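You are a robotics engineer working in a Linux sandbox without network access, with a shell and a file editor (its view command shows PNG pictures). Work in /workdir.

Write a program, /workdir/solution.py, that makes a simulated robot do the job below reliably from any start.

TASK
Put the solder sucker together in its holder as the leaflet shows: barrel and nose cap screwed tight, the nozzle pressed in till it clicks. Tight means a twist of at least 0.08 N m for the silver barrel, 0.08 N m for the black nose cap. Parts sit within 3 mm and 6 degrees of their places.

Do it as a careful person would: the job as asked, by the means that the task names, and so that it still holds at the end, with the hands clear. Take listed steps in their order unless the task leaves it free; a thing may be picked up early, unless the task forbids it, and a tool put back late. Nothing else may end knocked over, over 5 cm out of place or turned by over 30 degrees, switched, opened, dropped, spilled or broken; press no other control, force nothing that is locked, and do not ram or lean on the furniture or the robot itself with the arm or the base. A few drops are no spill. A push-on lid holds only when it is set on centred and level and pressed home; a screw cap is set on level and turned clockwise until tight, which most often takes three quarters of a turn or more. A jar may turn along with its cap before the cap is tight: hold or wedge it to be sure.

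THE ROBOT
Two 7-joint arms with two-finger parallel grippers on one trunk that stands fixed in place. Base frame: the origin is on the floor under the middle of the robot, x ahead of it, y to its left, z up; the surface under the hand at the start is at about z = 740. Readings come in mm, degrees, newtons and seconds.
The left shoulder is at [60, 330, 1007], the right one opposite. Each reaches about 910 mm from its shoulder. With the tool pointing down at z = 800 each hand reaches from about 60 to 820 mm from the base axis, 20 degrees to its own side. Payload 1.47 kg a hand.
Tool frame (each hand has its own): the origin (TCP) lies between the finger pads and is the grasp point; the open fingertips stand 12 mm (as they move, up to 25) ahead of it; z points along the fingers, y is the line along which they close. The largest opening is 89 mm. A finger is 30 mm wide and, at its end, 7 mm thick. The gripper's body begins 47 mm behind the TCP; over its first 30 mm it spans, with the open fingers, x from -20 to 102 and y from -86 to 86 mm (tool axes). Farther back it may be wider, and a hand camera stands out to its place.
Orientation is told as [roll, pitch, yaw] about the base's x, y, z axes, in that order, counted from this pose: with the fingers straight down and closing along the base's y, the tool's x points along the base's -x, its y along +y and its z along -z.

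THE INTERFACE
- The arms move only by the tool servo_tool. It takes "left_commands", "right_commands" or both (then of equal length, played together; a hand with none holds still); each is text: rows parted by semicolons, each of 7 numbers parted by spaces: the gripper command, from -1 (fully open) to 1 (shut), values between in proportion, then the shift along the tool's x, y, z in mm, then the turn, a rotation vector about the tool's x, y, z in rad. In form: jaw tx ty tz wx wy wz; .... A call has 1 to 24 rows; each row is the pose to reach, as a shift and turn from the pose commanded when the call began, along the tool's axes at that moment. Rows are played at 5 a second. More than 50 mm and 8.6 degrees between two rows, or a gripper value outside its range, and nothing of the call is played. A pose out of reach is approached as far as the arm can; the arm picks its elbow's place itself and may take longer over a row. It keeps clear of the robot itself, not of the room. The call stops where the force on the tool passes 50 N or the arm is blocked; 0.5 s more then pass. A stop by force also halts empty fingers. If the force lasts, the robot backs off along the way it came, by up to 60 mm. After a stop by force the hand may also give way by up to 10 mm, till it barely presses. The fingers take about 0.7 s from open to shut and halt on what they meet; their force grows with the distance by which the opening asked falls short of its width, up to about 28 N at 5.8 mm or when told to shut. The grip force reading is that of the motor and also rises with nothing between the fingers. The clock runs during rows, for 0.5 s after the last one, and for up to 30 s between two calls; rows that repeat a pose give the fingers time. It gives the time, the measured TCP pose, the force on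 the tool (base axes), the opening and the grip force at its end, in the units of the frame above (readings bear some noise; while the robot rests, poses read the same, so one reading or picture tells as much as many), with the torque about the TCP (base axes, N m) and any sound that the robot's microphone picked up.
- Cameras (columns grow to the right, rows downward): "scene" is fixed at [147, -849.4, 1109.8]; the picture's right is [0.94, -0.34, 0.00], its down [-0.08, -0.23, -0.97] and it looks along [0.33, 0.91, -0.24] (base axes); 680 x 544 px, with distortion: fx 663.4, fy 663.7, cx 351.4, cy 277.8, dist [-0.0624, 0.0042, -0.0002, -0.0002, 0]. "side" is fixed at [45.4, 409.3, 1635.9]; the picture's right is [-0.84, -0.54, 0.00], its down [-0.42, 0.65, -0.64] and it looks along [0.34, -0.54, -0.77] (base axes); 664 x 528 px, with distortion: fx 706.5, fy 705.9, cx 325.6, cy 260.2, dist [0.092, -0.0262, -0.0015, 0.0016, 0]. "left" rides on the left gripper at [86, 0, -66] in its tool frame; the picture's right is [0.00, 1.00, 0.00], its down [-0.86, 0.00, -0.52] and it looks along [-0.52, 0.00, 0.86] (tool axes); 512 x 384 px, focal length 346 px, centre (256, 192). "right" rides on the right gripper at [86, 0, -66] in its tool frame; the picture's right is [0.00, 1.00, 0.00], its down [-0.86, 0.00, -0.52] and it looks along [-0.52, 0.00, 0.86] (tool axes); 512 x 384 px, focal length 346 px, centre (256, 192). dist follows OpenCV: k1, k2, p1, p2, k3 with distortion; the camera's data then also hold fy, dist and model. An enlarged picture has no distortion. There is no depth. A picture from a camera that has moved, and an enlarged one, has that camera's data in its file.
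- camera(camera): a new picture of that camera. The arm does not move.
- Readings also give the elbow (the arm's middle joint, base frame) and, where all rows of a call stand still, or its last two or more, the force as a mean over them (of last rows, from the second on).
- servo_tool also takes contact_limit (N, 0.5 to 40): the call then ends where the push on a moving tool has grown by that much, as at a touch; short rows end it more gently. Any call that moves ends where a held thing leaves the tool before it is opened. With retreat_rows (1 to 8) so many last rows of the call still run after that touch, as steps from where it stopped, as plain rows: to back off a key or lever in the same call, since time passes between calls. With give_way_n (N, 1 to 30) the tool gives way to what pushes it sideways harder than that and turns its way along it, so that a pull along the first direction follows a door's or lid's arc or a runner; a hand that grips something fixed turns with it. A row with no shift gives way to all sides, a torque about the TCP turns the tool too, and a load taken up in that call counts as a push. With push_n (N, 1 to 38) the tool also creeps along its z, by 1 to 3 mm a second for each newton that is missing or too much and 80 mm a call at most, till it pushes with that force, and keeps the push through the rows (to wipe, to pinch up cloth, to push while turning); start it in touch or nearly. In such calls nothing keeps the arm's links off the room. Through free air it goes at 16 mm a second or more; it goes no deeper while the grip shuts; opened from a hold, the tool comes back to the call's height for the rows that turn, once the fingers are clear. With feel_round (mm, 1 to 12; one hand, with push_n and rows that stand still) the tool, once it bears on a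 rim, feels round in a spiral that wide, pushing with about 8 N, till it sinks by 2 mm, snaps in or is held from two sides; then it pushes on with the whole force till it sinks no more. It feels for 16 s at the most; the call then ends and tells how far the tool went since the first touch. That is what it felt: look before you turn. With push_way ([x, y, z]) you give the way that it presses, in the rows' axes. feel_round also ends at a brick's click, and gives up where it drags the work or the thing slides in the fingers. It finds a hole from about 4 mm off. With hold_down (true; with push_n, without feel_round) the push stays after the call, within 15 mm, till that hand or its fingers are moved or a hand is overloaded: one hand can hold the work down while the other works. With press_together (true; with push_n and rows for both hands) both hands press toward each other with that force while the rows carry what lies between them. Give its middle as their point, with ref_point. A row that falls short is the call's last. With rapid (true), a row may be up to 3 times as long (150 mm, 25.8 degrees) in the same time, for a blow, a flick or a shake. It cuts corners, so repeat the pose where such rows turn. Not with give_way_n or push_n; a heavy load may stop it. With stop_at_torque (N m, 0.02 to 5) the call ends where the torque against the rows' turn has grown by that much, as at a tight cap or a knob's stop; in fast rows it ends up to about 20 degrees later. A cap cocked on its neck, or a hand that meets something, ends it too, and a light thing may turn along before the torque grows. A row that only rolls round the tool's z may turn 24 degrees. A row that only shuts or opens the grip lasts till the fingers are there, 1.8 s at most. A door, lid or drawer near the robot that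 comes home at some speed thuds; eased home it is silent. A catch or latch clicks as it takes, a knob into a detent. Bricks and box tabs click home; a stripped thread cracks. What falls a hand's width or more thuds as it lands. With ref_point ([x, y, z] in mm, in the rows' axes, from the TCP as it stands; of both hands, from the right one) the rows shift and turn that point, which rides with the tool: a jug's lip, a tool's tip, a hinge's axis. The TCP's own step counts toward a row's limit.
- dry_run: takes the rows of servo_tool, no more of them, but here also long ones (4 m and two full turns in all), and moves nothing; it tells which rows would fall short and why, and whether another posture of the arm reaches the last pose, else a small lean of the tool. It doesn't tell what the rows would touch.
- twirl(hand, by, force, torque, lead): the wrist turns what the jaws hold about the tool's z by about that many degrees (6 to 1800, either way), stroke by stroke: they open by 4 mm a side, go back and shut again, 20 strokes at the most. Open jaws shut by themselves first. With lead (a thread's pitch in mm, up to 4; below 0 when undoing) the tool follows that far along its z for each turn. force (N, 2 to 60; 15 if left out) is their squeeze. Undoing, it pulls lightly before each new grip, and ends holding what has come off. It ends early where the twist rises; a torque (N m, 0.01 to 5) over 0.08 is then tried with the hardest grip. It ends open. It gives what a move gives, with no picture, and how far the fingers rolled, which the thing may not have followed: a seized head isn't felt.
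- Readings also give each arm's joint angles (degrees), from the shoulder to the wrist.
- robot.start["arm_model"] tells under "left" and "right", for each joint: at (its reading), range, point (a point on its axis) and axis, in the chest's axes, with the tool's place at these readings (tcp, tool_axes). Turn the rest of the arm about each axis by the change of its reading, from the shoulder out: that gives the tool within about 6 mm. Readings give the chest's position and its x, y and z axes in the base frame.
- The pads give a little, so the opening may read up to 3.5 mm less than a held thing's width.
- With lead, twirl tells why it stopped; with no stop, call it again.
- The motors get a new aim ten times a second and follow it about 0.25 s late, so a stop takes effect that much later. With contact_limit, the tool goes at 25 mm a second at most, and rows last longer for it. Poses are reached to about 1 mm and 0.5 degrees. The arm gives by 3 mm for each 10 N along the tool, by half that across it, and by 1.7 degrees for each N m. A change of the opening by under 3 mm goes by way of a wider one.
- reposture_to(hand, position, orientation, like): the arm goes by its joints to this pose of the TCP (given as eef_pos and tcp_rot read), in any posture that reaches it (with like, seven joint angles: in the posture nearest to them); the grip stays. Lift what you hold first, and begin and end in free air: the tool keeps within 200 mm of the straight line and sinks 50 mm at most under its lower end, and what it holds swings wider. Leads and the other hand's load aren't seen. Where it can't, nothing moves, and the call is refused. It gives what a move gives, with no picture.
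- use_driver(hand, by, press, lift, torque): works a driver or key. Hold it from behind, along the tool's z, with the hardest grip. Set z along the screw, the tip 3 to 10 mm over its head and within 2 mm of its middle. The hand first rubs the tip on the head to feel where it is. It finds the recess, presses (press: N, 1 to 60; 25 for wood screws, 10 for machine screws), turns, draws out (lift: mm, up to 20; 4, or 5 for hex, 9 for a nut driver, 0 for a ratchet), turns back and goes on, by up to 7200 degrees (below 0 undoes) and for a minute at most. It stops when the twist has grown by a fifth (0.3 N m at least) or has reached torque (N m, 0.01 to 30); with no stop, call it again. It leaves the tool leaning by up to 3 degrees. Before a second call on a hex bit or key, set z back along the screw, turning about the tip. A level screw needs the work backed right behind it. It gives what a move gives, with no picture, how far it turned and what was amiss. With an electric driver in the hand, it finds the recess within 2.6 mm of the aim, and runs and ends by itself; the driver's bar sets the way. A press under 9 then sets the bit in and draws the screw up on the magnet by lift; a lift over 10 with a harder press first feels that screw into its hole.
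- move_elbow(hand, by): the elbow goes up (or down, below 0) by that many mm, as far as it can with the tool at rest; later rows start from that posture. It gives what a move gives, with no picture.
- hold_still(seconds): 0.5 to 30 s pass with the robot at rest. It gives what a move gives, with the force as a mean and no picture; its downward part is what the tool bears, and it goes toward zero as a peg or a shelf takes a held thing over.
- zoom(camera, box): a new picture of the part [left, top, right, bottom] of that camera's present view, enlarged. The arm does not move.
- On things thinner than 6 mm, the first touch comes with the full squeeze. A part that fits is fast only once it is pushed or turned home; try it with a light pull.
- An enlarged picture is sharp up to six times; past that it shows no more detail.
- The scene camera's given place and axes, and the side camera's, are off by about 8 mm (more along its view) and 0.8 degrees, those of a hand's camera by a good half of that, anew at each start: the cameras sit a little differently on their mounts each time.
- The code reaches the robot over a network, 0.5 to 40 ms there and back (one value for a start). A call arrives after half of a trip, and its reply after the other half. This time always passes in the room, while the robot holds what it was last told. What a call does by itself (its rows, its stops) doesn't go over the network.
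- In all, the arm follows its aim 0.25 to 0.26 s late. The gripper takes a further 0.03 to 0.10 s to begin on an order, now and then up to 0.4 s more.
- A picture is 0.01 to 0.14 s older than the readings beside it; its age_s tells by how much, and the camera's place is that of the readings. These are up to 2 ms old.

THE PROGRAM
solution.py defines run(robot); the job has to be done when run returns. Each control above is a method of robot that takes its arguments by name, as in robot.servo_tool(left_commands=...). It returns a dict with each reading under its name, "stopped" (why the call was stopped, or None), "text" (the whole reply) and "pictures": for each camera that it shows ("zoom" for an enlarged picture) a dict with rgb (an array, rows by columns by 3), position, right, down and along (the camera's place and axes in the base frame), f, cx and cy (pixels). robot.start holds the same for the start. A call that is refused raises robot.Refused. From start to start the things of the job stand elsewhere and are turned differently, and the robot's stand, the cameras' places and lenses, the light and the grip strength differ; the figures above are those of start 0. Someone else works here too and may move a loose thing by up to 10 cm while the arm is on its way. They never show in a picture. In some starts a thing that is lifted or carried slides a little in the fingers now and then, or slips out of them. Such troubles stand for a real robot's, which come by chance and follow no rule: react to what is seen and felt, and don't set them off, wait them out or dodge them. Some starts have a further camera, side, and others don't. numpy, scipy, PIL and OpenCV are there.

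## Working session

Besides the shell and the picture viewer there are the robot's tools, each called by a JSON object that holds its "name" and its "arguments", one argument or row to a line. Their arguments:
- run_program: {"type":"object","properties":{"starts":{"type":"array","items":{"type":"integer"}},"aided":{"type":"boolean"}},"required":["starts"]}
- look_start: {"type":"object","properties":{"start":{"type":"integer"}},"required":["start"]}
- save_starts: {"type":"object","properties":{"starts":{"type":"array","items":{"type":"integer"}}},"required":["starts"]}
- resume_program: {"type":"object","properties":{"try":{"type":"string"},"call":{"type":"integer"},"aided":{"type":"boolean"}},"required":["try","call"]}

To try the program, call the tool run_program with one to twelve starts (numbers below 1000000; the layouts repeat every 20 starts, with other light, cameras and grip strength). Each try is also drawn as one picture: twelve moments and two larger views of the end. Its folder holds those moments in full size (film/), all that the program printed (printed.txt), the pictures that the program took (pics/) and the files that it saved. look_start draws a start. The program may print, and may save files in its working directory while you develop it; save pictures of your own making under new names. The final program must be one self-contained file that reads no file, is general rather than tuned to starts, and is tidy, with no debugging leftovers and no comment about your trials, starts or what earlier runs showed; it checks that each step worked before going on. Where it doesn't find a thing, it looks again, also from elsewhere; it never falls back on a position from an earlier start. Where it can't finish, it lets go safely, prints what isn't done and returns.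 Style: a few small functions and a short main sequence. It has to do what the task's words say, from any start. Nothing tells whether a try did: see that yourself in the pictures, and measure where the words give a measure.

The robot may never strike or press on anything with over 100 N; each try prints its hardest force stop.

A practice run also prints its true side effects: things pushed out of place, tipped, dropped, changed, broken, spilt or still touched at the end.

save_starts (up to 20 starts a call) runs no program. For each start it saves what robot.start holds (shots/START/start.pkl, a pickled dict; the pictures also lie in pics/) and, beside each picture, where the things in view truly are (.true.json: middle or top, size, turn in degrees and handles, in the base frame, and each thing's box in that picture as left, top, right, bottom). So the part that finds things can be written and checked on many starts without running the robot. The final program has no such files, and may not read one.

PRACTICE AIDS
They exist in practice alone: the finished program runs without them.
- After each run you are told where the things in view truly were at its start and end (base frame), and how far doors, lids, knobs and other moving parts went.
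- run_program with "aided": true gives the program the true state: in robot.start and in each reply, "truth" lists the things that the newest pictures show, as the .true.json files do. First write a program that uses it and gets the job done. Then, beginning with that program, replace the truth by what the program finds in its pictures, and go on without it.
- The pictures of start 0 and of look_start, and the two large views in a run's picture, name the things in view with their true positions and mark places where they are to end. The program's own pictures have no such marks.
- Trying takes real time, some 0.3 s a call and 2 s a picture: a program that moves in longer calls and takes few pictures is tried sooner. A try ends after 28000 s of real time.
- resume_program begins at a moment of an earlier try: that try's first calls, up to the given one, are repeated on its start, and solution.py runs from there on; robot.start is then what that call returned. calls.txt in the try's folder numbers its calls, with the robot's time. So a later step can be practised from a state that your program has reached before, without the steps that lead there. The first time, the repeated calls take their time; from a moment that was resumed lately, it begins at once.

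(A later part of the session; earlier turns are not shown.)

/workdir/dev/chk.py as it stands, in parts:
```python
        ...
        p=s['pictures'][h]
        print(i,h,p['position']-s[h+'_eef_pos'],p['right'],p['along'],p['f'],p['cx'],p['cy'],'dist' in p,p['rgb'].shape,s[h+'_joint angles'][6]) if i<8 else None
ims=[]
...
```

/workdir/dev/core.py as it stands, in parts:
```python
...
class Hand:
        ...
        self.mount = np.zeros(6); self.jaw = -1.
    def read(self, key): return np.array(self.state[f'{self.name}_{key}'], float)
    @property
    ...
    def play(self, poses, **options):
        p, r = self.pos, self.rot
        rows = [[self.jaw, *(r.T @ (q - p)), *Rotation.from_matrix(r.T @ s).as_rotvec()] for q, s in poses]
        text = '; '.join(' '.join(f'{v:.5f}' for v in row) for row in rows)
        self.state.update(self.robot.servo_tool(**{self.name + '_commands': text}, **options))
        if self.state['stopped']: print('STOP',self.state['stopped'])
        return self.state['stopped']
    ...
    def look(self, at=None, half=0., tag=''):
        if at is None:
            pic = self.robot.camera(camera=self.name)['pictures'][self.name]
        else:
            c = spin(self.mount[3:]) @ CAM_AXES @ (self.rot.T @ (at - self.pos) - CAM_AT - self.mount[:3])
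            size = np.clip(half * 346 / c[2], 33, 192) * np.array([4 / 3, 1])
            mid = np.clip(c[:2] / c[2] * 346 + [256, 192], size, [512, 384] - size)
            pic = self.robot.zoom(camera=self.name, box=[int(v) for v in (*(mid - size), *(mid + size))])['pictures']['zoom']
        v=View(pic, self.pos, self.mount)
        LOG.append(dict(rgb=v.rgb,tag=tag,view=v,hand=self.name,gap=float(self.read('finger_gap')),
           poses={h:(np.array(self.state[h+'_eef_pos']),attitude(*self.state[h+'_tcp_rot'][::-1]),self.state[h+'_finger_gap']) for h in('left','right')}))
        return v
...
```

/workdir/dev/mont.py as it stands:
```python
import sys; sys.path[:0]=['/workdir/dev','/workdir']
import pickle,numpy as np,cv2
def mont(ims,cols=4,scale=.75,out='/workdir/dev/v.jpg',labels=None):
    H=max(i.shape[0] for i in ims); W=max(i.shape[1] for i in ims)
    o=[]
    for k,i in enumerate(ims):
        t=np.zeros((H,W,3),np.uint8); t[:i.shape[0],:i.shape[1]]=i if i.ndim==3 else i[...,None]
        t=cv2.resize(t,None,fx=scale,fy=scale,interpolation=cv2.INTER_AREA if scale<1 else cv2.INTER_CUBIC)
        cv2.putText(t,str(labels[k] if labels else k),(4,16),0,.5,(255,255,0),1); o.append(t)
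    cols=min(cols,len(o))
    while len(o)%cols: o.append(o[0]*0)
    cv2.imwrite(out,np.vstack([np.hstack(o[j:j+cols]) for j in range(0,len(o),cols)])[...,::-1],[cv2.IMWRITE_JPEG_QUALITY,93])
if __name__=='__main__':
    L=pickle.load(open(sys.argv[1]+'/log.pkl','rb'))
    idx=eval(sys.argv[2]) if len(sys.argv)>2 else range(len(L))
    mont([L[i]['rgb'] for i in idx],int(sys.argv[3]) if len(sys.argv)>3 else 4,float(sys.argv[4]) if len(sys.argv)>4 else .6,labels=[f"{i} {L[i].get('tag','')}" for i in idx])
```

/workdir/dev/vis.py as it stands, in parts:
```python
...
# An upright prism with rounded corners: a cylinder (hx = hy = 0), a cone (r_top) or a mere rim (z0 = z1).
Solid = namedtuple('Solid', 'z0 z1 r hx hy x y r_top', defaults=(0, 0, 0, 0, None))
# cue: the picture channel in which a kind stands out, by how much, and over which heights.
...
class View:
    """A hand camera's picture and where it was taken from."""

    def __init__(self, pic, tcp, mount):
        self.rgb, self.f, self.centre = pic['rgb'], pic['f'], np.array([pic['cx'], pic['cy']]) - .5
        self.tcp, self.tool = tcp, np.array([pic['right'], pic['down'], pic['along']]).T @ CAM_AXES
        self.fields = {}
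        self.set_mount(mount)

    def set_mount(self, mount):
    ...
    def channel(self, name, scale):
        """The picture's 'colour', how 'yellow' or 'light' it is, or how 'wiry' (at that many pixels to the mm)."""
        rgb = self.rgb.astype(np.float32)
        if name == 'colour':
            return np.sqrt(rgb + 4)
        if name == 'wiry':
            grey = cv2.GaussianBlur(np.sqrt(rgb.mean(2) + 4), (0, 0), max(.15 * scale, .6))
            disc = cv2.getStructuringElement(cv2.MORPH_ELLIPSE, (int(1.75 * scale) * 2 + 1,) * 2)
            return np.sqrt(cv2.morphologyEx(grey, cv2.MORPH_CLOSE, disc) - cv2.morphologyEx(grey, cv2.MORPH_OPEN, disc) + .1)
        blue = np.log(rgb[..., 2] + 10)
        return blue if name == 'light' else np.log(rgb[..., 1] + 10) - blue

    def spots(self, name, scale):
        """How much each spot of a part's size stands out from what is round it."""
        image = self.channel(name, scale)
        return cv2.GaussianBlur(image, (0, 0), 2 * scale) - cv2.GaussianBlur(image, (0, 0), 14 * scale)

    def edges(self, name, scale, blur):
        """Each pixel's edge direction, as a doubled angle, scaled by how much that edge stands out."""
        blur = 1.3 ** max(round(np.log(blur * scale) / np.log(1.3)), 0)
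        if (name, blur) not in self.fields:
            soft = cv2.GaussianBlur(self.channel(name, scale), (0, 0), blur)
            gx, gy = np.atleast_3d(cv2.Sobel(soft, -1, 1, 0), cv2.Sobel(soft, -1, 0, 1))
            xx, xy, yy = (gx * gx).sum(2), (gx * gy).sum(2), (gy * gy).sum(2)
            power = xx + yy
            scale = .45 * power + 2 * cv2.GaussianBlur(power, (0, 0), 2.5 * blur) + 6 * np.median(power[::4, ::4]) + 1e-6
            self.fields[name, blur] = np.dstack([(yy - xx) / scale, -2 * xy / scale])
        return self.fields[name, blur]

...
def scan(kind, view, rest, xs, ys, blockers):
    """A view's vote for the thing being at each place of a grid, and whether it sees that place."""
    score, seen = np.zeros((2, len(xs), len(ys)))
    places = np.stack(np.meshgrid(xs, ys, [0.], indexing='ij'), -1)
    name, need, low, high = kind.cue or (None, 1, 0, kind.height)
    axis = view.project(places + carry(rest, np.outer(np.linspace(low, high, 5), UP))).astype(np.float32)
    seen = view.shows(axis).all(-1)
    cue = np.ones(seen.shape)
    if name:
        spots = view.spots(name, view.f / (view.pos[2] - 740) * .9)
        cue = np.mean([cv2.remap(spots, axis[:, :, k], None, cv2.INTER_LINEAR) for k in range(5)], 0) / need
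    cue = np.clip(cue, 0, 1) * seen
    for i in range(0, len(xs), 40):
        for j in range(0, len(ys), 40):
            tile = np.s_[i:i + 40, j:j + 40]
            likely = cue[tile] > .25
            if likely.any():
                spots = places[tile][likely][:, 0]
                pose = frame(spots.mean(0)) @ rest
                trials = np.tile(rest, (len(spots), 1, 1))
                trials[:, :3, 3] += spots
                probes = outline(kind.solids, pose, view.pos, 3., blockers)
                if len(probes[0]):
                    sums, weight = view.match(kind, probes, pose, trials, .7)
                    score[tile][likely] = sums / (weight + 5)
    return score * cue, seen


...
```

View /workdir/dev/v.jpg

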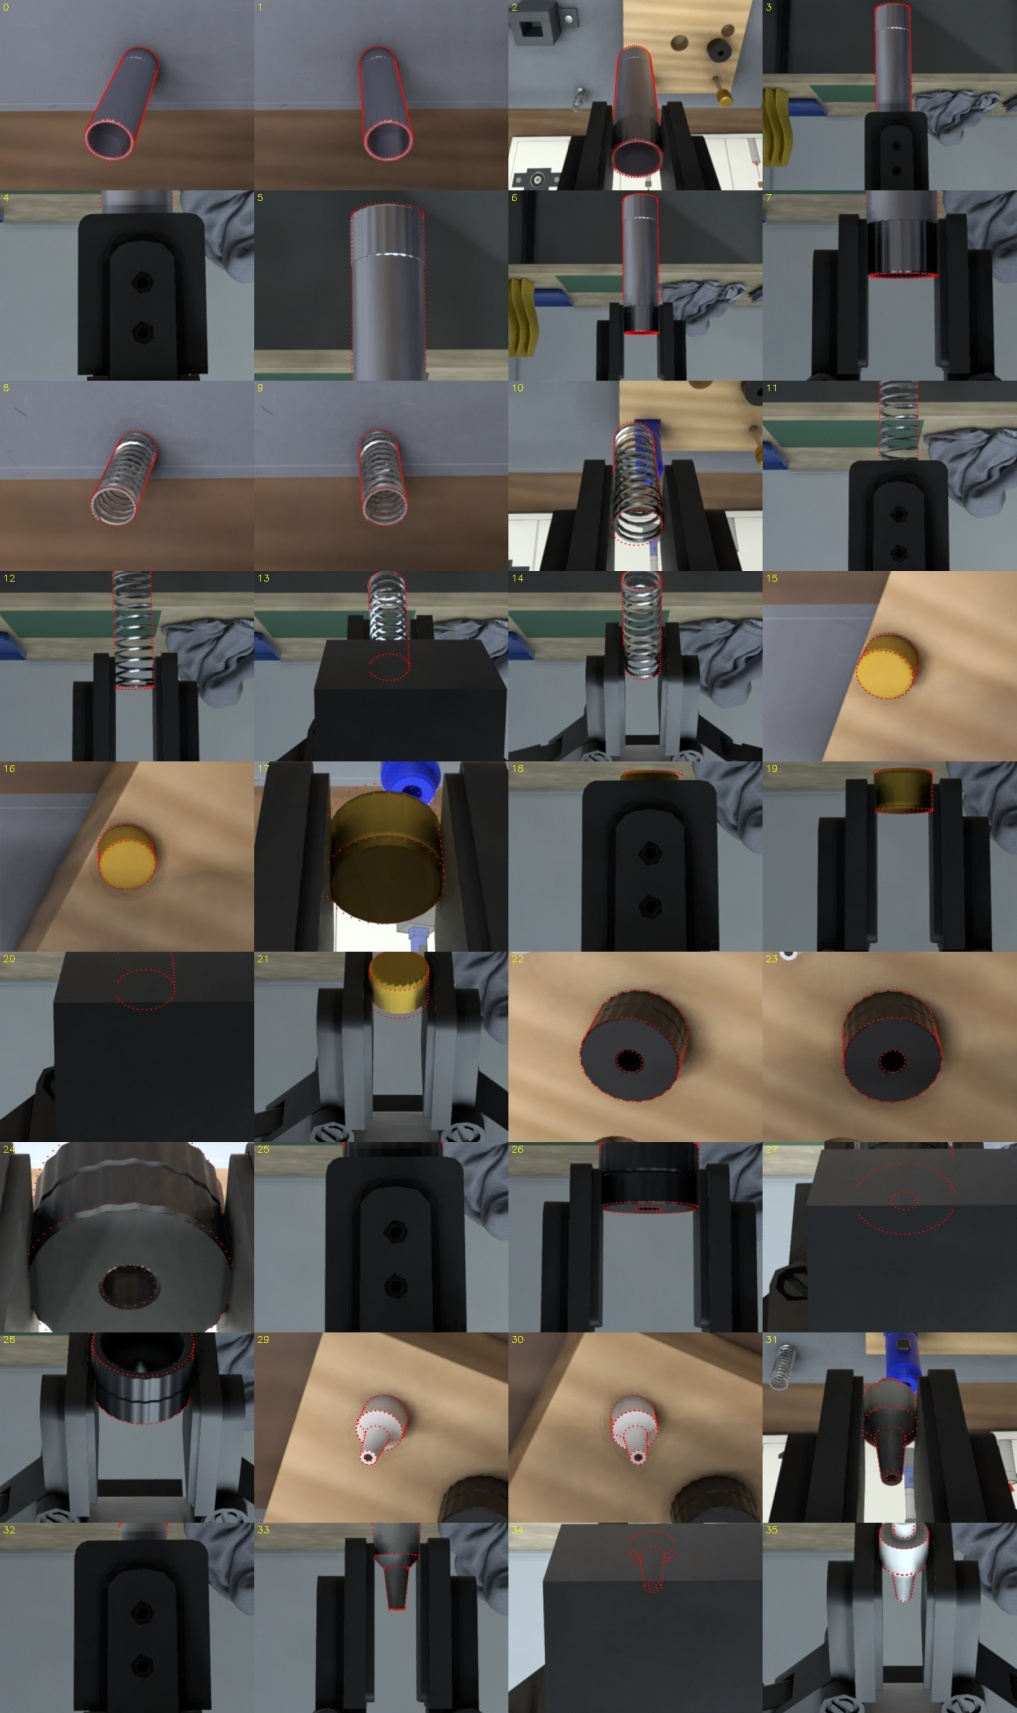

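```bash
cd /workdir/dev
cat > sol.py <<'E'
"""Puts the solder sucker together in its holder.

Things are found by fitting their outlines to the hand cameras' pictures. One hand carries each part;
the other looks on from the side, so that part and opening are measured together before they are joined.
Lengths are in mm; a pose is a 4 x 4 matrix; a part's origin is the middle of its foot, with z up its axis.
"""
from collections import namedtuple

import cv2
import numpy as np
from scipy.optimize import least_squares
from scipy.spatial.transform import Rotation

UP = np.array([0., 0., 1.])
TABLE, BLOCK = 740., 766.
AREA = (200, 740, -300, 300)
TOOL_DOWN = np.diag([-1., 1., -1.])
TIP = 26.
CAM_AT, CAM_DIP = np.array([86., 0., -66.]), 58.88
_C, _S = np.cos(np.radians(CAM_DIP)), np.sin(np.radians(CAM_DIP))
CAM_AXES = np.array([[0, 1, 0], [-_S, 0, -_C], [-_C, 0, _S]])
RANDOM = np.random.default_rng(0)

# An upright prism with rounded corners: also a cylinder (hx = hy = 0), a cone (r_top) or a mere rim (z0 = z1).
Solid = namedtuple('Solid', 'z0 z1 r hx hy x y r_top', defaults=(0, 0, 0, 0, None))
# rests: heights at which its foot may stand. cue: the channel in which it stands out, by how much, from and to which
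# height. width, depth: what the fingers take hold of. seat: its foot's height in the finished sucker.
Kind = namedtuple('Kind', 'solids height rests cue width depth seat', defaults=(None,) * 5)
HOLDER = Kind([Solid(0, 40, 1, 18.2, 20.5), Solid(0, 3.5, .5, 11.2, 43), Solid(40, 40, .5, 8.7, 11),
               Solid(5, 5, 4.4, y=34.2), Solid(5, 5, 4.4, y=-34.2)], 40, [TABLE])
PARTS = {
    'handle': Kind([Solid(0, 42.5, 1.5, 6.5, 8.9), Solid(43, 79.6, 10.4), Solid(79.6, 87.7, 7.8), Solid(87.7, 87.7, 3.2),
                    Solid(57.6, 66.6, .5, 1.2, 3.3, -11)], 88, [TABLE + 5], ('yellow', -.4, 45, 85), 21, 27, 0),
    'piston': Kind([Solid(1, 60, 2.5), Solid(60, 75.3, 7.5), Solid(68, 68, 7.6)],
                   76, [TABLE + 5], ('yellow', .25, 60, 76), 15.2, 13, 28),
    'barrel': Kind([Solid(0, 75, 9.65), Solid(75, 75, 8.3)], 75, [TABLE, BLOCK], None, 19, 26, 80),
    'spring': Kind([Solid(0, 40, 6.5)], 40, [TABLE, BLOCK], ('wiry', .4, 0, 40), 13.7, 12, 104),
    'filter': Kind([Solid(.2, 9.8, 7.35)], 10, [BLOCK, TABLE], ('yellow', .25, 0, 10), 14.9, 5.5, 144),
    'cap': Kind([Solid(0, 16, 12.35), Solid(16, 16, 3.2)], 16, [BLOCK, TABLE], ('light', -.4, 0, 16), 24.3, 11, 147),
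    'nozzle': Kind([Solid(0, 6, 2.8), Solid(6, 14.6, 6), Solid(14.6, 17.6, 6, r_top=3.1), Solid(17.6, 27.8, 3.1, r_top=2),
                    Solid(27.8, 27.8, 1)], 28, [BLOCK - 6], ('light', .2, 15, 22), 12, 19, 157),
}


class Trouble(Exception):
    """A step did not work."""


# ---------------------------------------------------------------- geometry

def spin(vec):
    return Rotation.from_rotvec(vec).as_matrix()


def turn_of(rot):
    return Rotation.from_matrix(rot).as_rotvec()


def frame(pos=(0, 0, 0), rot=np.eye(3)):
    pose = np.eye(4)
    pose[:3, :3], pose[:3, 3] = rot, pos
    return pose


def carry(pose, points):
    return points @ pose[:3, :3].T + pose[:3, 3]


def raised(pose, by):
    return frame(UP * by) @ pose


def attitude(yaw, pitch=0., roll=0.):
    return Rotation.from_euler('xyz', [roll, pitch, yaw], degrees=True).as_matrix() @ TOOL_DOWN


def tipped(way, to):
    """The least rotation that takes one direction to another."""
    axis = np.cross(way, to)
    return spin(axis / (np.linalg.norm(axis) + 1e-12) * np.arctan2(np.linalg.norm(axis), way @ to))


def yaw_of(pose):
    return np.degrees(np.arctan2(pose[1, 0], pose[0, 0]))


def gripper(gap):
    """The gripper's solids in the tool's frame."""
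    pair = [(-15, TIP, 14, 2.5, gap / 2 + 3.5), (-30, 17, 8, 3, gap / 2 + 10), (-50, -20, 18, 14, gap / 3 + 39)]
    return [Solid(z0, z1, 1, hx, hy, 0, y * side) for z0, z1, hx, hy, y in pair for side in (1, -1)] + [
        Solid(-80, -44, 10, 18, 42), Solid(-220, -80, 44), Solid(-120, -78, 1, 15, 15, -44),
        Solid(-100, -62, 1, 20, 24, 92), Solid(-140, -85, 1, 25, 8, 60)]


def gap_to(solids, pose, points):
    """How far the points lie outside the solids."""
    x, y, z = np.moveaxis((points - pose[:3, 3]) @ pose[:3, :3], -1, 0)
    gap = np.full(x.shape, np.inf)
    for s in solids:
        if s.z1 > s.z0:
            r = s.r if s.r_top is None else np.interp(z, (s.z0, s.z1), (s.r, s.r_top))
            aside = np.hypot(np.maximum(abs(x - s.x) - s.hx, 0), np.maximum(abs(y - s.y) - s.hy, 0)) - r
            gap = np.minimum(gap, np.maximum(aside, np.maximum(s.z0 - z, z - s.z1)))
    return gap


def ring(solid, angles, z, r):
    c, s = np.cos(angles), np.sin(angles)
    return np.c_[solid.x + np.sign(c) * solid.hx + r * c, solid.y + np.sign(s) * solid.hy + r * s, np.full(len(c), z)]


def outline(solids, pose, eye, spacing, blockers=()):
    """Points on those edges of the solids that show from the eye, and the edges' directions, in their own frame."""
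    x, y, _ = (eye - pose[:3, 3]) @ pose[:3, :3]
    angles = np.arctan2(y, x) + np.linspace(-np.pi / 2, 1.5 * np.pi, 73)
    points, ways = [], []
    for s in solids:
        low, high = ring(s, angles, s.z0, s.r), ring(s, angles, s.z1, s.r_top or s.r)
        for line in [high] if s.z0 == s.z1 else [high, low, np.array([low[0], high[0]]), np.array([low[36], high[36]])]:
            steps = np.diff(line, axis=0)
            run = np.r_[0, np.cumsum(np.linalg.norm(steps, axis=1))]
            count = int(run[-1] / spacing) + 1
            at = (np.arange(count) + .5) * run[-1] / count
            k = np.searchsorted(run, at) - 1
            ways.append(steps[k] / np.diff(run)[k, None])
            points.append(line[k] + ways[-1] * (at - run[k])[:, None])
    points, ways = np.vstack(points), np.vstack(ways)
    world = carry(pose, points)
    sight = (eye - world) / np.linalg.norm(eye - world, axis=1, keepdims=True)
    rays = world[:, None] + sight[:, None] * np.r_[np.arange(.8, 6), np.arange(7, 30, 2), np.arange(30, 90, 5)][:, None]
    seen = gap_to(solids, pose, rays).min(1) > -.25
    for other, place in blockers:
        seen &= gap_to(other, place, rays).min(1) > .1
    return points[seen], ways[seen]


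# ---------------------------------------------------------------- pictures

class View:
    """A hand camera's picture and where it was taken from."""

    def __init__(self, pic, hand):
        self.rgb, self.f, self.centre = pic['rgb'], pic['f'], np.array([pic['cx'], pic['cy']]) - .5
        self.tool = frame(hand.pos, np.array([pic['right'], pic['down'], pic['along']]).T @ CAM_AXES)
        self.hand, self.fields = hand.name, {}
        self.set_mount(hand.mount)

    def set_mount(self, mount):
        self.pos = carry(self.tool, CAM_AT + mount[:3])
        lens = np.array([[self.f, 0, self.centre[0]], [0, self.f, self.centre[1]], [0, 0, 1]])
        lens = lens @ spin(mount[3:]) @ CAM_AXES @ self.tool[:3, :3].T
        self.matrix = np.c_[lens, -lens @ self.pos]

    def project(self, points):
        p = carry(self.matrix, points)
        return p[..., :2] / np.maximum(p[..., 2:], 1)

    def shows(self, pixels):
        return ((pixels > 2) & (pixels < np.array(self.rgb.shape[1::-1]) - 3)).all(-1)

    def channel(self, name, scale):
        """The picture's 'colour', how 'yellow' or 'light' it is, or how 'wiry' (at that many pixels to the mm)."""
        rgb = self.rgb.astype(np.float32)
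        if name == 'colour':
            return np.sqrt(rgb + 4)
        if name == 'wiry':
            grey = cv2.GaussianBlur(np.sqrt(rgb.mean(2) + 4), (0, 0), max(.15 * scale, .6))
            disc = cv2.getStructuringElement(cv2.MORPH_ELLIPSE, (int(1.75 * scale) * 2 + 1,) * 2)
            closed, opened = (cv2.morphologyEx(grey, way, disc) for way in (cv2.MORPH_CLOSE, cv2.MORPH_OPEN))
            return np.sqrt(np.maximum(closed - opened, 0) + .1)
        blue = np.log(rgb[..., 2] + 10)
        return blue if name == 'light' else np.log(rgb[..., 1] + 10) - blue

    def spots(self, name):
        """How much each spot of a part's size stands out from what is round it."""
        if name not in self.fields:
            scale = .9 * self.f / (self.pos[2] - TABLE)
            image = self.channel(name, scale)
            self.fields[name] = cv2.GaussianBlur(image, (0, 0), 2 * scale) - cv2.GaussianBlur(image, (0, 0), 14 * scale)
        return self.fields[name]

    def edges(self, name, scale, blur):
        """Each pixel's edge direction, as a doubled angle, scaled by how much that edge stands out."""
        blur = 1.3 ** max(round(np.log(blur * scale) / np.log(1.3)), 0)
        if (name, blur) not in self.fields:
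            soft = cv2.GaussianBlur(self.channel(name, scale), (0, 0), blur)
            gx, gy = np.atleast_3d(cv2.Sobel(soft, -1, 1, 0), cv2.Sobel(soft, -1, 0, 1))
            xx, xy, yy = (gx * gx).sum(2), (gx * gy).sum(2), (gy * gy).sum(2)
            power = xx + yy
            usual = .45 * power + 2 * cv2.GaussianBlur(power, (0, 0), 2.5 * blur) + 6 * np.median(power[::4, ::4])
            self.fields[name, blur] = np.dstack([yy - xx, -2 * xy]) / (usual[..., None] + 1e-6)
        return self.fields[name, blur]

    def match(self, kind, probes, pose, trials, blur):
        """The picture's summed agreement with the probes for each trial near the pose, and the probes' weight."""
        points, ways = probes
        if not len(points):
            return np.zeros(len(trials)), 0
        pixels = self.project(carry(pose, points))
        du, dv = (self.project(carry(pose, points + ways * .1)) - pixels).T
        scale = self.f / np.linalg.norm(pose[:3, 3] - self.pos)
        weight = np.minimum(np.hypot(du, dv) * 15 / scale, 1) * self.shows(pixels)
        angle = 2 * np.arctan2(dv, du)
        rows = (self.matrix @ trials).transpose(1, 0, 2).astype(np.float32)
        u, v, w = rows @ np.c_[points, np.ones(len(points))].T.astype(np.float32)
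        field = self.edges('wiry' if kind is PARTS['spring'] else 'colour', scale, blur)
        found = cv2.remap(field, u / w, v / w, cv2.INTER_LINEAR)
        wanted = (np.c_[np.cos(angle), np.sin(angle)] * weight[:, None]).astype(np.float32)
        return found.reshape(len(trials), -1) @ wanted.ravel(), weight.sum()


def refine(kind, pose, views, spread, blockers=(), pivot=0.):
    """How well (0 to about 0.5) the best pose near the given one fits the views, and that pose.

    spread: how far it may shift along (mm) and turn about (degrees) its own axes, at the pivot's height.
    """
    spread = np.r_[spread[:3], np.radians(spread[3:])]

    def poses(samples):
        moved = np.tile(np.eye(4), (len(samples), 1, 1))
        moved[:, :3, :3] = spin(samples[:, 3:] * spread[3:])
        moved[:, :3, 3] = samples[:, :3] * spread[:3] + (UP - moved[:, :3, 2]) * pivot
        return pose @ moved

    mean, cover = np.zeros(6), np.eye(6)
    for blur, count, rounds in ((.8, 3000, 2), (.45, 800, 4), (.2, 400, 6)):
        near = poses(mean[None])[0]
        probes = [outline(kind.solids, near, view.pos, 1., blockers) for view in views]
        for _ in range(rounds):
            samples = np.vstack([mean, RANDOM.multivariate_normal(mean, cover, count)])
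            trials = poses(samples)
            sums, weights = zip(*(view.match(kind, p, near, trials, blur) for view, p in zip(views, probes)))
            scores = sum(sums) / (sum(weights) + 20)
            best = samples[np.argsort(.002 * (samples ** 2).sum(1) - scores)[:30]]
            mean, cover = best[:10].mean(0), np.cov(best.T) * 1.3 + cover * .02
    return scores[0], poses(mean[None])[0]


def scan(kind, view, rest, xs, ys):
    """A view's vote for the thing being at each place of a grid, and whether it sees that place."""
    places = np.stack(np.meshgrid(xs, ys, [0.], indexing='ij'), -1)
    name, need, low, high = kind.cue or (None, 1, 0, kind.height)
    axis = view.project(places + carry(rest, np.outer(np.linspace(low, high, 5), UP))).astype(np.float32)
    seen = view.shows(axis).all(-1)
    cue, score = seen * 1., np.zeros(seen.shape)
    if name:
        along = [cv2.remap(view.spots(name), axis[:, :, k], None, cv2.INTER_LINEAR) for k in range(5)]
        cue *= np.clip(np.mean(along, 0) / need, 0, 1)
    for tile in (np.s_[i:i + 40, j:j + 40] for i in range(0, len(xs), 40) for j in range(0, len(ys), 40)):
        likely = cue[tile] > .25
        if likely.any():
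            shifts = places[tile][likely][:, 0]
            pose, trials = frame(shifts.mean(0)) @ rest, np.tile(rest, (len(shifts), 1, 1))
            trials[:, :3, 3] += shifts
            probes = outline(kind.solids, pose, view.pos, 3., [BLOCK_TOP] * (TABLE < rest[2, 3] < BLOCK))
            sums, weight = view.match(kind, probes, pose, trials, .7)
            score[tile][likely] = sums / (weight + 5)
    return score * cue, seen


BLOCK_TOP = ([Solid(0, BLOCK - 1, 5000)], frame())


def search(kind, views, rests, slack=3., count=3):
    """The likeliest poses, each with its score, of a thing that rests in one of the given ways anywhere."""
    xs, ys = np.arange(*AREA[:2], 1.5), np.arange(*AREA[2:], 1.5)
    found = []
    for rest in rests:
        total, voters = 0, .3
        for view in views:
            score, seen = scan(kind, view, rest, xs, ys)
            wide = cv2.dilate(score, np.ones((2 * int(slack / 1.5) + 1,) * 2))
            total, voters = total + np.sqrt(np.maximum(.9 * wide + .1 * score, 0)) * seen, voters + seen
        total = (total / voters) ** 2
        for _ in range(count):
            i, j = np.unravel_index(total.argmax(), total.shape)
            found.append((total[i, j], frame((xs[i], ys[j], 0)) @ rest))
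            total[np.hypot(xs[:, None] - xs[i], ys - ys[j]) < 15 + slack] = 0
    return sorted(found, key=lambda f: -f[0])[:count]


def bore_of_nozzle(view, near):
    """The pixel of the dark bore in the nozzle's white tip, or None."""
    grey = cv2.GaussianBlur(view.rgb.min(2).astype(np.float32), (0, 0), 1.2)
    tip = view.project(near + ring(Solid(0, 0, 0), np.arange(12) * np.pi / 6, 0, 1.5)) - view.project(near)
    rim = np.min([np.roll(grey, np.rint(-d[::-1]).astype(int), (0, 1)) for d in tip], 0)
    contrast = (rim - grey)[30:-30, 30:-30]
    if contrast.max() < 40:
        return None
    v, u = np.array(np.unravel_index(contrast.argmax(), contrast.shape)) + 30
    dark = grey[v - 30:v + 31, u - 30:u + 31] < (grey[v, u] + rim[v, u]) / 2
    labels = cv2.connectedComponents(dark.astype(np.uint8))[1]
    return np.argwhere(labels == labels[30, 30]).mean(0)[::-1] + [u - 30, v - 30]


# ---------------------------------------------------------------- hands

class Hand:
    def __init__(self, robot, name, state):
        self.robot, self.name, self.state = robot, name, state
        self.side = 1 if name == 'left' else -1
        self.mount, self.jaw, self.role = np.zeros(6), -1., None

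    def read(self, key):
        return np.array(self.state[f'{self.name}_{key}'], float)

    @property
    def pos(self):
        return self.read('eef_pos')

    @property
    def pose(self):
        return frame(self.pos, attitude(*self.read('tcp_rot')[::-1]))

    @property
    def body(self):
        return gripper(float(self.read('finger_gap'))), self.pose

    def reach(self, point):
        return np.hypot(point[0] - 60, point[1] - 330 * self.side)

    def play(self, poses, **options):
        """One call through the poses; tells why it was stopped, if it was."""
        steps = np.linalg.inv(self.pose) @ np.array(poses)
        rows = '; '.join(' '.join(f'{v:.5f}' for v in (self.jaw, *s[:3, 3], *turn_of(s[:3, :3]))) for s in steps)
        self.state.update(self.robot.servo_tool(**{self.name + '_commands': rows}, **options))
        return self.state['stopped']

    def split(self, pose):
        """A pose's yaw, counted as this wrist winds, and its lean."""
        _, _, z, w = Rotation.from_matrix(pose[:3, :3] @ TOOL_DOWN).as_quat()
        yaw = self.side * ((self.side * 2 * np.arctan2(z, w) + 1.2) % (2 * np.pi) - 1.2)
        return np.r_[yaw, turn_of(spin(-yaw * UP) @ pose[:3, :3] @ TOOL_DOWN)]

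    def slide(self, goal, step=40., hold=2, **options):
        """Goes straight toward the goal; tells why it was stopped, if it was."""
        for _ in range(6):
            start, a, b = self.pos, self.split(self.pose), self.split(goal)
            count = int(max(np.linalg.norm(goal[:3, 3] - start) / step, np.linalg.norm(b - a) / .12)) + 1
            shares = np.minimum(np.arange(1, count + 1 + hold) / count, 1)[:24, None]
            path = [frame(p, spin(w[0] * UP) @ spin(w[1:]) @ TOOL_DOWN)
                    for p, w in zip(start + (goal[:3, 3] - start) * shares, a + (b - a) * shares)]
            stopped = self.play(path, **options)
            if stopped or count <= 24:
                return stopped

    def move(self, goal, **options):
        """Goes to the goal through free air."""
        stopped = self.slide(goal, **options)
        left = np.linalg.inv(self.pose) @ goal
        if stopped or np.linalg.norm(left[:3, 3]) > 8 or np.linalg.norm(turn_of(left[:3, :3])) > .05:
            raise Trouble(f'the {self.name} hand did not get to {goal[:3, 3].round()}: {stopped or "out of reach"}')

    def settle(self, goal, point, within=.25):
        """Nudges the tool till a point that rides with it is where the goal has it, sideways."""
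        for _ in range(10):
            self.move(goal)
            miss = carry(self.pose, point) - carry(goal, point)
            if np.linalg.norm(miss * [1, 1, .2]) < within:
                break

    def grip(self, gap):
        self.jaw = float(np.clip(1 - 2 * gap / 89, -1, 1))
        self.play([self.pose] * 4)
        return float(self.read('finger_gap'))

    def park(self, role):
        """Goes up to its own side, in the posture for 'work' or to 'watch'."""
        pos, yaw, pitch, like = {'work': ([400, 360, 1100], 45, 0, [18, -27, -14, 120, -6, 87, -129]),
                                 'watch': ([430, 430, 1100], 270, -30, [58, 8, -48, 114, 51, 63, 76])}[role]
        pos = np.array(pos) * [1, self.side, 1]
        if self.pos[2] < 1040:
            self.move(raised(self.pose, 1060 - self.pos[2]))
        if self.role:
            self.move(frame(pos, attitude(yaw * self.side, pitch) if role == self.role else self.pose[:3, :3]))
        if role != self.role:
            turn = [0, pitch, (yaw * self.side + 180) % 360 - 180]
            self.state.update(self.robot.reposture_to(hand=self.name, position=pos.tolist(), orientation=turn, like=like))
        self.role = role

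    def zoom(self, box):
        return self.robot.zoom(camera=self.name, box=[int(v) for v in box])['pictures']['zoom']

    def look(self, at, half):
        """An enlarged picture of what lies within half of a point."""
        c = spin(self.mount[3:]) @ CAM_AXES @ (carry(np.linalg.inv(self.pose), at) - CAM_AT - self.mount[:3])
        size = np.clip(half * 346 / c[2], 33, 192) * np.array([4 / 3, 1])
        middle = np.clip(c[:2] / c[2] * 346 + [256, 192], size, [512, 384] - size)
        return View(self.zoom([*(middle - size), *(middle + size)]), self)

    def panorama(self):
        """The part of the view that is free of the fingers, enlarged three times."""
        canvas, f = np.zeros((768, 1536, 3), np.uint8), 3 * 345.8
        for left, top in ((left, top) for left in (0, 170, 341) for top in (0, 128)):
            pic = self.zoom([left, top, left + 171, top + 128])
            k = f / pic['f']
            warp = np.array([[k, 0, 767.5 - k * (pic['cx'] - .5)], [0, k, 575.5 - k * (pic['cy'] - .5)]])
            cv2.warpAffine(pic['rgb'], warp, (1536, 768), canvas, borderMode=cv2.BORDER_TRANSPARENT)
        return View(dict(pic, rgb=canvas, f=f, cx=768, cy=576), self)


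def camera_pose(eye, yaw, dip):
    """The tool's pose that puts its camera there, looking that way."""
    rot = attitude(yaw, dip - CAM_DIP)
    return frame(eye - rot @ CAM_AT, rot)


def calibrate(hand, tip):
    """Finds how the hand's camera really sits, from seven views of the nozzle's tip; gives the tip's place."""
    views, pixels, guess = [], [], np.r_[tip, hand.mount]

    def errors(x):
        for view in views:
            view.set_mount(x[3:])
        misses = [(v.project(x[:3]) - p) * np.linalg.norm(x[:3] - v.pos) / v.f for v, p in zip(views, pixels)]
        return np.r_[np.ravel(misses), (x[:3] - tip) * .003, x[3:6] * .01, x[6:] * 10]

    for yaw, pitch, offset in ((0, 0, (0, 0, 130)), (0, 0, (-10, 55, 90)), (0, 0, (10, -55, 90)), (60, 0, (0, 0, 170)),
                               (120, 20, (0, 0, 100)), (120, -15, (-20, 0, 100)), (180, 0, (0, 0, 90))):
        rot = attitude(yaw * hand.side, pitch)
        hand.move(frame(guess[:3] - rot @ offset, rot))
        view = hand.look(guess[:3], 22)
        pixel = bore_of_nozzle(view, guess[:3])
        if pixel is None:
            return None
        views.append(view)
        pixels.append(pixel)
        guess = least_squares(errors, guess, x_scale='jac').x
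    if abs(errors(guess)[:14]).max() > .5:
        return None
    hand.mount = guess[3:]
    return guess[:3]


# ---------------------------------------------------------------- the job

class Bench:
    """The two hands and what is known of the things."""

    def __init__(self, robot):
        self.state = dict(robot.start)
        self.left, self.right = self.hands = [Hand(robot, name, self.state) for name in ('left', 'right')]
        self.middle = .3 * (self.left.pos[1] + self.right.pos[1])
        self.loose, self.done = {}, []
        self.holder = self.stack = None

    def other(self, hand):
        return self.left if hand is self.right else self.right

    def overview(self, shift=0.):
        """Four pictures that cover the bench."""
        views = []
        for hand in self.hands:
            hand.grip(89)
            hand.park('work')
        for dip in (88, 62):
            for hand in self.hands:
                hand.move(camera_pose([440 + shift, self.middle + hand.side * 130, 1200], 0, dip))
            views += [hand.panorama() for hand in self.hands]
        for hand in self.hands:
            hand.park('work')
        return views

    def calibrate(self):
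        """Calibrates both cameras on the nozzle and gives an overview."""
        waiting = list(self.hands)
        for shift in (0, -50, 50, 0):
            views = self.overview(shift)
            for _, pose in search(PARTS['nozzle'], views, upright(PARTS['nozzle']), 8, 4):
                tip = carry(pose, UP * PARTS['nozzle'].height)
                while waiting and tip is not None:
                    tip = calibrate(waiting[0], tip)
                    waiting[0].park('work')
                    waiting = waiting[tip is not None:]
                if not waiting:
                    for view in views:
                        view.set_mount(getattr(self, view.hand).mount)
                    return views
        raise Trouble('the nozzle was not found')

    def note(self, views):
        """Notes the likeliest places of the parts that are still loose."""
        self.loose = {name: [pose for _, pose in search(kind, views, upright(kind))]
                      for name, kind in PARTS.items() if name not in self.done}

    def built(self):
        """What has been put together so far."""
        solids = [s._replace(z0=s.z0 + PARTS[name].seat, z1=s.z1 + PARTS[name].seat)
                  for name in self.done if name not in ('spring', 'filter') for s in PARTS[name].solids]
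        return Kind(solids, max([35] + [s.z1 for s in solids]))

    def things(self, but=None):
        """Solids and poses of all that stands on the bench."""
        return [(HOLDER.solids, self.holder), (self.built().solids, self.stack)] + [
            (PARTS[name].solids, poses[0]) for name, poses in self.loose.items() if name != but and poses]

    def clear_height(self):
        return max(self.stack[2, 3] + self.built().height, TABLE + 95) + 25


def upright(kind):
    return [frame(UP * z) for z in kind.rests]


def find_holder(bench, views):
    hand = bench.right
    for _, pose in search(HOLDER, views, [frame(UP * TABLE, spin(UP * np.radians(yaw))) for yaw in (0,)]):
        top, near = carry(pose, UP * 25), []
        for yaw in (0, -80, -160):
            hand.move(frame(top + UP * 120, attitude(yaw)))
            near.append(hand.look(top, 50))
        score, pose = refine(HOLDER, pose, near, (2, 2, .5, 0, 0, 3))
        if score > .2:
            bench.holder, bench.stack = pose, raised(pose, 5)
            return
    raise Trouble('the holder was not found')


def plan_grasp(bench, hand, name, pose):
    """The tool's pose for taking an upright part that leaves the most room to its neighbours."""
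    kind = PARTS[name]
    angles = np.arange(16) * np.pi / 8 + .01
    others = np.vstack([carry(place, ring(s, angles, z, s.r)) for solids, place in bench.things(name)
                        for s in solids for z in np.arange(s.z1, s.z0 - 1, -5)])
    lean = tipped(UP, pose[:3, 2])
    choices = []
    for yaw in [yaw_of(pose)] if name == 'handle' else np.arange(-60, 106, 15) * hand.side:
        for pitch in (0, -8, 8, -16, 16, -24, 24, -32):
            rot = lean @ attitude(yaw, pitch)
            low = max(kind.height - kind.depth, BLOCK + 2 + 15 * np.sin(np.radians(abs(pitch))) - pose[2, 3])
            grasp = frame(carry(pose, UP * low) - TIP * rot[:, 2], rot)
            room = gap_to(gripper(kind.width + 12), grasp, others).min()
            choices.append((min(room, 6) + min(room, 15) / 2 - abs(pitch) / 4 - abs(yaw) / 60, grasp))
    return max(choices, key=lambda c: c[0])[1]


def inspect(bench, hand, name, pose):
    """Measures a loose part from close by; gives its pose, or None if it isn't there."""
    kind, views = PARTS[name], []
    middle, grasp = carry(pose, UP * kind.height * .6), plan_grasp(bench, hand, name, pose)
    yaw = np.degrees(hand.split(grasp)[0])
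    for turn in (60 * hand.side * (1 if yaw * hand.side < 45 else -1), 0):
        hand.move(frame([*middle[:2], bench.clear_height() + TIP], attitude(yaw + turn)))
        views.append(hand.look(middle, kind.height * .3 + 22))
    sunk = TABLE + 2 < pose[2, 3] < BLOCK - 2
    lean = 2 if name == 'piston' else .5 * sunk
    blockers = bench.things(name) + [BLOCK_TOP] * bool(sunk)
    starts = [pose @ frame(rot=spin(UP * np.radians(a))) for a in range(0, 360, 15 if name == 'handle' else 360)]
    score, pose = max((refine(kind, start, views, (3, 3, .3, lean, lean, 5 * (name == 'handle')), blockers, kind.height)
                       for start in starts), key=lambda fit: fit[0])
    return pose if score > .22 else None


def pick(bench, name):
    """Takes a part; gives the hand and the part's pose in it."""
    kind = PARTS[name]
    for pose in list(bench.loose[name]):
        far = [max(hand.reach(pose[:3, 3]), hand.reach(bench.holder[:3, 3])) for hand in bench.hands]
        hand = bench.right if far[1] < max(far[0], 670) else bench.left
        bench.other(hand).park('watch')
        if hand.role != 'work':
            hand.park('work')
        hand.move(frame([*hand.pos[:2], max(hand.pos[2], bench.clear_height() + 50)], hand.pose[:3, :3]))
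        pose = inspect(bench, hand, name, pose)
        if pose is not None:
            break
    else:
        raise Trouble(f'the {name} was not found')
    grasp = plan_grasp(bench, hand, name, pose)
    hand.grip(kind.width + 12)
    hand.move(raised(grasp, max(hand.pos[2] - grasp[2, 3], 0)))
    hand.move(raised(grasp, kind.depth + 8))
    hand.settle(raised(grasp, kind.depth + 8), UP * TIP, .5)
    if hand.slide(grasp, contact_limit=5):
        raise Trouble(f'the fingers met something on the way to the {name}')
    hand.settle(grasp, UP * TIP, .4)
    gap = hand.grip(kind.width - 8)
    if not -4 < gap - kind.width < 2:
        raise Trouble(f'the fingers closed to {gap} mm on the {name}')
    held = np.linalg.inv(hand.pose) @ pose
    hand.move(frame(pose[:3, 2] * 28) @ hand.pose, step=8)
    hand.move(raised(hand.pose, bench.clear_height() - (hand.pose @ held)[2, 3]))
    return hand, held


def aligned(hand, held, target, keyed):
    """The tool's pose that brings a held part to the target; unless it is keyed, with the least turn."""
    if not keyed:
        now = hand.pose @ held
        target = frame(target[:3, 3], tipped(now[:3, 2], target[:3, 2]) @ now[:3, :3])
    return target @ np.linalg.inv(held)


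def measure(bench, hand, name, held):
    """Measures the held part and what it is to go into, with both cameras; gives the part's pose in the hand."""
    kind, built = PARTS[name], bench.built()
    part = hand.pose @ held
    views = [h.look(carry(part, UP * kind.height / 2), kind.height * .5 + 12) for h in bench.hands]
    score, part = refine(kind, part, views, (1.5, 1.5, 1.5, 1, 1, 2 * (name == 'handle')), [hand.body], kind.height - kind.depth / 2)
    if score < .12:
        raise Trouble(f'the {name} is not in the fingers')
    if bench.done:
        views = [h.look(carry(bench.stack, UP * (built.height - 35)), 50) for h in bench.hands]
        blockers = [hand.body, (kind.solids, part), (HOLDER.solids, bench.holder)]
        score, bench.stack = refine(built, bench.stack, views, (.7, .7, 1, .8, .8, 1), blockers, 40)
    return np.linalg.inv(hand.pose) @ part


def insert(bench, hand, name, held):
    kind, watcher = PARTS[name], bench.other(hand)
    mouth = bench.built().height
    level = lambda z: bench.stack @ frame(UP * z)
    pitch = np.degrees(np.arcsin((hand.pose @ held)[:3, 2] @ hand.pose[:3, 0]))
    hand.move(frame([*bench.stack[:2, 3], hand.pos[2]], attitude(0, pitch)))
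    hand.move(aligned(hand, held, level(mouth + 14), name == 'handle'))
    at, dip = carry(bench.stack, UP * (mouth + 10)), 22 if mouth < 120 else 6
    eye = at + 270 * np.array([0, watcher.side * np.cos(np.radians(dip)), np.sin(np.radians(dip))])
    watcher.move(camera_pose(eye, 270 * watcher.side, dip))
    held = measure(bench, hand, name, held)
    hand.settle(aligned(hand, held, level(mouth + 3), name == 'handle'), held[:3, 3])
    deepest = max(kind.seat - 3, mouth + 1 - (carry(np.linalg.inv(held), UP * TIP)[2]))
    hand.slide(aligned(hand, held, level(deepest), name == 'handle'), step=3, contact_limit=6)
    foot = (np.linalg.inv(bench.stack) @ hand.pose @ held)[:3, 3]
    print('inserted', name, foot, 'deepest', deepest, 'mouth', mouth)
    hand.look(at, 40), watcher.look(at, 30)
    return held


def screw(bench, hand, name):
    kind = PARTS[name]
    bench.other(hand).park('watch')
    for _ in range(3):
        hand.state.update(hand.robot.twirl(hand=hand.name, by=720, force=20, torque=.15, lead=1))
        print(hand.state['text'])
        if 'twist' in hand.state['text']:
            break


def run(robot):
    bench = Bench(robot)
    views = bench.calibrate()
    find_holder(bench, views)
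    bench.note(views)
    for name, kind in PARTS.items():
        hand, held = pick(bench, name)
        held = insert(bench, hand, name, held)
        if name in ('barrel', 'cap'):
            screw(bench, hand, name)
        if name == 'nozzle':
            hand.slide(raised(hand.pose, -8), step=1, contact_limit=25)
            print(hand.state['text'])
        hand.grip(kind.width + 12)
        bench.done.append(name)
        del bench.loose[name]
        hand.move(raised(hand.pose, 45))
        bench.other(hand).look(carry(bench.stack, UP * bench.built().height), 40)
    for hand in bench.hands:
        hand.park(hand.role)
E
cat > hooks.py <<'E'
import sys,os,time,pickle,traceback,re
import numpy as np,cv2
import sol
from sol import *
np.set_printoptions(precision=2,suppress=True,linewidth=220)
F=None; N=[0]; CALLS=[0]; FITS=[]
def pr(*a):
    print(*a,file=F,flush=True)
def overlay(v,solids,pose,blockers=()):
    im=v.rgb.copy()
    for u in v.project(carry(pose,outline(solids,pose,v.pos,1.5,blockers)[0])):
        if abs(u).max()<5000: cv2.circle(im,tuple(np.rint(u*16).astype(int).tolist()),12,(255,0,0),-1,cv2.LINE_AA,4)
    return im
def kname(kind):
    return next((n for n,k in list(PARTS.items())+[('holder',HOLDER)] if k is kind),'stack')
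def fp(p): return f'{p[:3,3]} rot{np.degrees(turn_of(p[:3,:3])).round(1)}'
def save(im,tag):
    os.makedirs('d',exist_ok=True); N[0]+=1; cv2.imwrite(f'd/{N[0]:03d}_{tag}.jpg',im[...,::-1]); return N[0]
_ref=sol.refine; LAST={}
def flush():
    if LAST:
        kind,pose,views,spread,blockers,pivot,s,p=LAST['x']; LAST.clear()
        ids=[save(overlay(v,kind.solids,p,blockers),kname(kind)) for v in views if v.rgb.shape[1]<1000]
        d=np.linalg.inv(pose)@p
        pr(f'  fit {kname(kind)} {s:.2f} foot {p[:3,3]} axis {np.degrees(p[:2,2])} yaw {yaw_of(p):.1f} | moved {d[:3,3]} top {carry(d,UP*kind.height)-UP*kind.height} pics {ids}')
        if ids: FITS.append(dict(name=kname(kind),kind=kind,pose=pose,views=views,spread=spread,blockers=blockers,pivot=pivot,score=s,result=p,ids=ids))
def ref(kind,pose,views,spread,blockers=(),pivot=0.):
    s,p=_ref(kind,pose,views,spread,blockers,pivot)
    if LAST and (LAST['x'][2] is not views or LAST['x'][0] is not kind): flush()
    if not LAST or s>LAST['x'][6]: LAST['x']=(kind,pose,views,spread,blockers,pivot,s,p)
    return s,p
sol.refine=ref
_se=sol.search
def se(kind,views,*a,**k):
    flush(); r=_se(kind,views,*a,**k); pr('  search',kname(kind),[(round(s,2),*p[:3,3].round().astype(int).tolist()) for s,p in r]); return r
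sol.search=se
_cal=sol.calibrate
def cal(h,tip):
    r=_cal(h,tip); pr('  calib',h.name,tip,r,h.mount[:3]); return r
sol.calibrate=cal
def lp(*a):
    flush(); pr('>>',*a)
    if not str(a[0]).startswith(('insert','t:','dbg')) and len(str(a[0]))<200: print(*a)
sol.print=lp
class Spy:
    def __init__(s,r): s.r=r; s.start=r.start; s.Refused=r.Refused; s.f=open('c.txt','w')
    def __getattr__(s,n):
        def f(**k):
            flush(); CALLS[0]+=1
            o=getattr(s.r,n)(**k)
            if n in('zoom','camera'): return o
            h=k.get('hand') or ('left' if 'left_commands' in k else 'right')
            rows=k.get(h+'_commands','').split(';')
            lines=[l for l in o['text'].split('\n') if not re.match(r'(t:|left_|right_|chest|picture)',l)]
            msg=f"#{CALLS[0]} t{o.get('t')} {n} {h} n{len(rows)} { {a:b for a,b in k.items() if 'comm' not in a and a not in('hand','like')} } -> {o.get(h+'_eef_pos')} {o.get(h+'_tcp_rot')} F{o.get(h+'_contact_force')} T{o.get(h+'_wrist_torque')} gap {o.get(h+'_finger_gap')} {o.get(h+'_grasp_force')} {' '.join(lines)[:400]}"
            print(msg,o.get(h+'_joint angles'),file=s.f,flush=True)
            if o['stopped'] or n not in('servo_tool','reposture_to') or len(k)>1 and n=='servo_tool' or re.search('sound|heard|click|thud|reach|crack',o['text']): pr(msg)
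            return o
        return f
def run(robot,main=None):
    global F
    F=open('o.txt','w'); t=time.time()
    try: (main or sol.run)(Spy(robot))
    except Exception as e:
        flush(); pr(traceback.format_exc()); print('EXC',repr(e))
    flush(); pr('real',round(time.time()-t),'calls',CALLS[0])
    for f in FITS:
        for v in f['views']: v.fields={}
    pickle.dump(FITS,open('fits.pkl','wb'))
E
cat > m.py <<'E'
import sys,glob,cv2
from mont import mont
d=glob.glob(f'/workdir/runs/{sys.argv[1]}*')[0]; fs=[]
for i in eval(sys.argv[2]):
    fs+=glob.glob(f'{d}/d/{i:03d}_*') if i>0 else glob.glob(f'{d}/pics/{-i:03d}_*.png')+glob.glob(f'{d}/pics/{-i:03d}_*.jpg')
mont([cv2.imread(f)[...,::-1] for f in fs],int(sys.argv[3]) if len(sys.argv)>3 else 4,float(sys.argv[4]) if len(sys.argv)>4 else .6,labels=[f.split('/')[-1][:-4] for f in fs])
E
cat > ../solution.py <<'E'
import sys; sys.path.insert(0,'/workdir/dev')
from hooks import run
E
python -c "import hooks"
```

```text
(no output)
```

{"name": "run_program", "arguments": {
  "starts": [0]
}}

```text
start 0: the program ran to its end; ended at 23 s after 36 calls; force stops 0; side effects: none; picture: runs/009_start0/film.png
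truly, at the start (base frame, mm): blue sucker handle middle [377.0, 0.0, 789.0], turned -115.0 degrees; brass piston middle [416.0, 81.0, 783.0], turned -115.0 degrees; steel spring middle [564.0, 129.0, 760.0], turned -52.0 degrees; yellow filter middle [329.0, 5.0, 771.0], turned 112.0 degrees; silver barrel middle [546.0, 8.0, 777.0], turned -5.0 degrees; black nose cap middle [307.0, 70.0, 774.0], turned -177.0 degrees; white nozzle middle [274.0, 46.0, 774.0], turned -115.0 degrees; sucker parts block middle [347.0, 65.0, 753.0], turned -115.0 degrees; silver heat sink middle [445.0, -390.0, 750.0], turned -95.0 degrees; yellow taped transformer middle [325.0, -390.0, 754.0], turned -84.0 degrees; leaflet middle [759.0, -107.0, 873.0], turned -85.0 degrees; brown flat box left side middle [401.0, -476.0, 741.0], turned to 0.0 degrees (shut 90.0, open 0.0); brown flat box left back ear middle [493.0, -476.0, 741.0], turned to 0.0 degrees (shut 90.0, open 0.0); brown flat box left front ear middle [307.0, -476.0, 741.0], turned to -0.0 degrees (shut 90.0, open 0.0); brown flat box left lid wing middle [583.0, -486.0, 741.0], turned to 0.0 degrees (shut 90.0, open 0.0)
truly, at the end (base frame, mm): blue sucker handle middle [377.0, 0.0, 789.0], turned -115.0 degrees; brass piston middle [416.0, 81.0, 783.0], turned -115.0 degrees; steel spring middle [564.0, 129.0, 760.0], turned -52.0 degrees; yellow filter middle [329.0, 5.0, 771.0], turned 112.0 degrees; silver barrel middle [546.0, 8.0, 777.0], turned -5.0 degrees; black nose cap middle [307.0, 70.0, 774.0], turned -177.0 degrees; white nozzle middle [274.0, 46.0, 774.0], turned -115.0 degrees; silver heat sink middle [445.0, -390.0, 750.0], turned -95.0 degrees; yellow taped transformer middle [325.0, -390.0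, 754.0], turned -84.0 degrees; brown flat box left side middle [401.0, -476.0, 741.0], turned to 0.0 degrees (shut 90.0, open 0.0); brown flat box left back ear middle [493.0, -476.0, 741.0], turned to 0.0 degrees (shut 90.0, open 0.0); brown flat box left front ear middle [307.0, -476.0, 741.0], turned to -0.0 degrees (shut 90.0, open 0.0); brown flat box left lid wing middle [583.0, -486.0, 741.0], turned to 0.0 degrees (shut 90.0, open 0.0); brown flat box middle [402.0, -590.0, 741.0], turned -90.0 degrees; brown flat box back wall middle [493.0, -590.0, 741.0], turned to -0.0 degrees (shut 90.0, open 0.0); brown flat box front wall middle [310.0, -590.0, 741.0], turned to -0.0 degrees (shut 90.0, open 0.0)
truly, parts that move: brown flat box left side turns from 90 (shut) to 0 (open) degrees: 0 at the start, 0 to 0 on the way, 0 at the end; brown flat box left back ear turns from 90 (shut) to 0 (open) degrees: 0 at the start, 0 to 0 on the way, 0 at the end; brown flat box left front ear turns from 90 (shut) to 0 (open) degrees: -0 at the start, -0 to -0 on the way, -0 at the end; brown flat box left lid wing turns from 90 (shut) to 0 (open) degrees: 0 at the start, 0 to 0 on the way, 0 at the end; brown flat box front wall turns from 90 (shut) to 0 (open) degrees: -0 at the start, -0 to -0 on the way, -0 at the end; brown flat box back wall turns from 90 (shut) to 0 (open) degrees: -0 at the start, -0 to -0 on the way, -0 at the end
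EXC TypeError("can't multiply sequence by non-int of type 'numpy.bool'")
```

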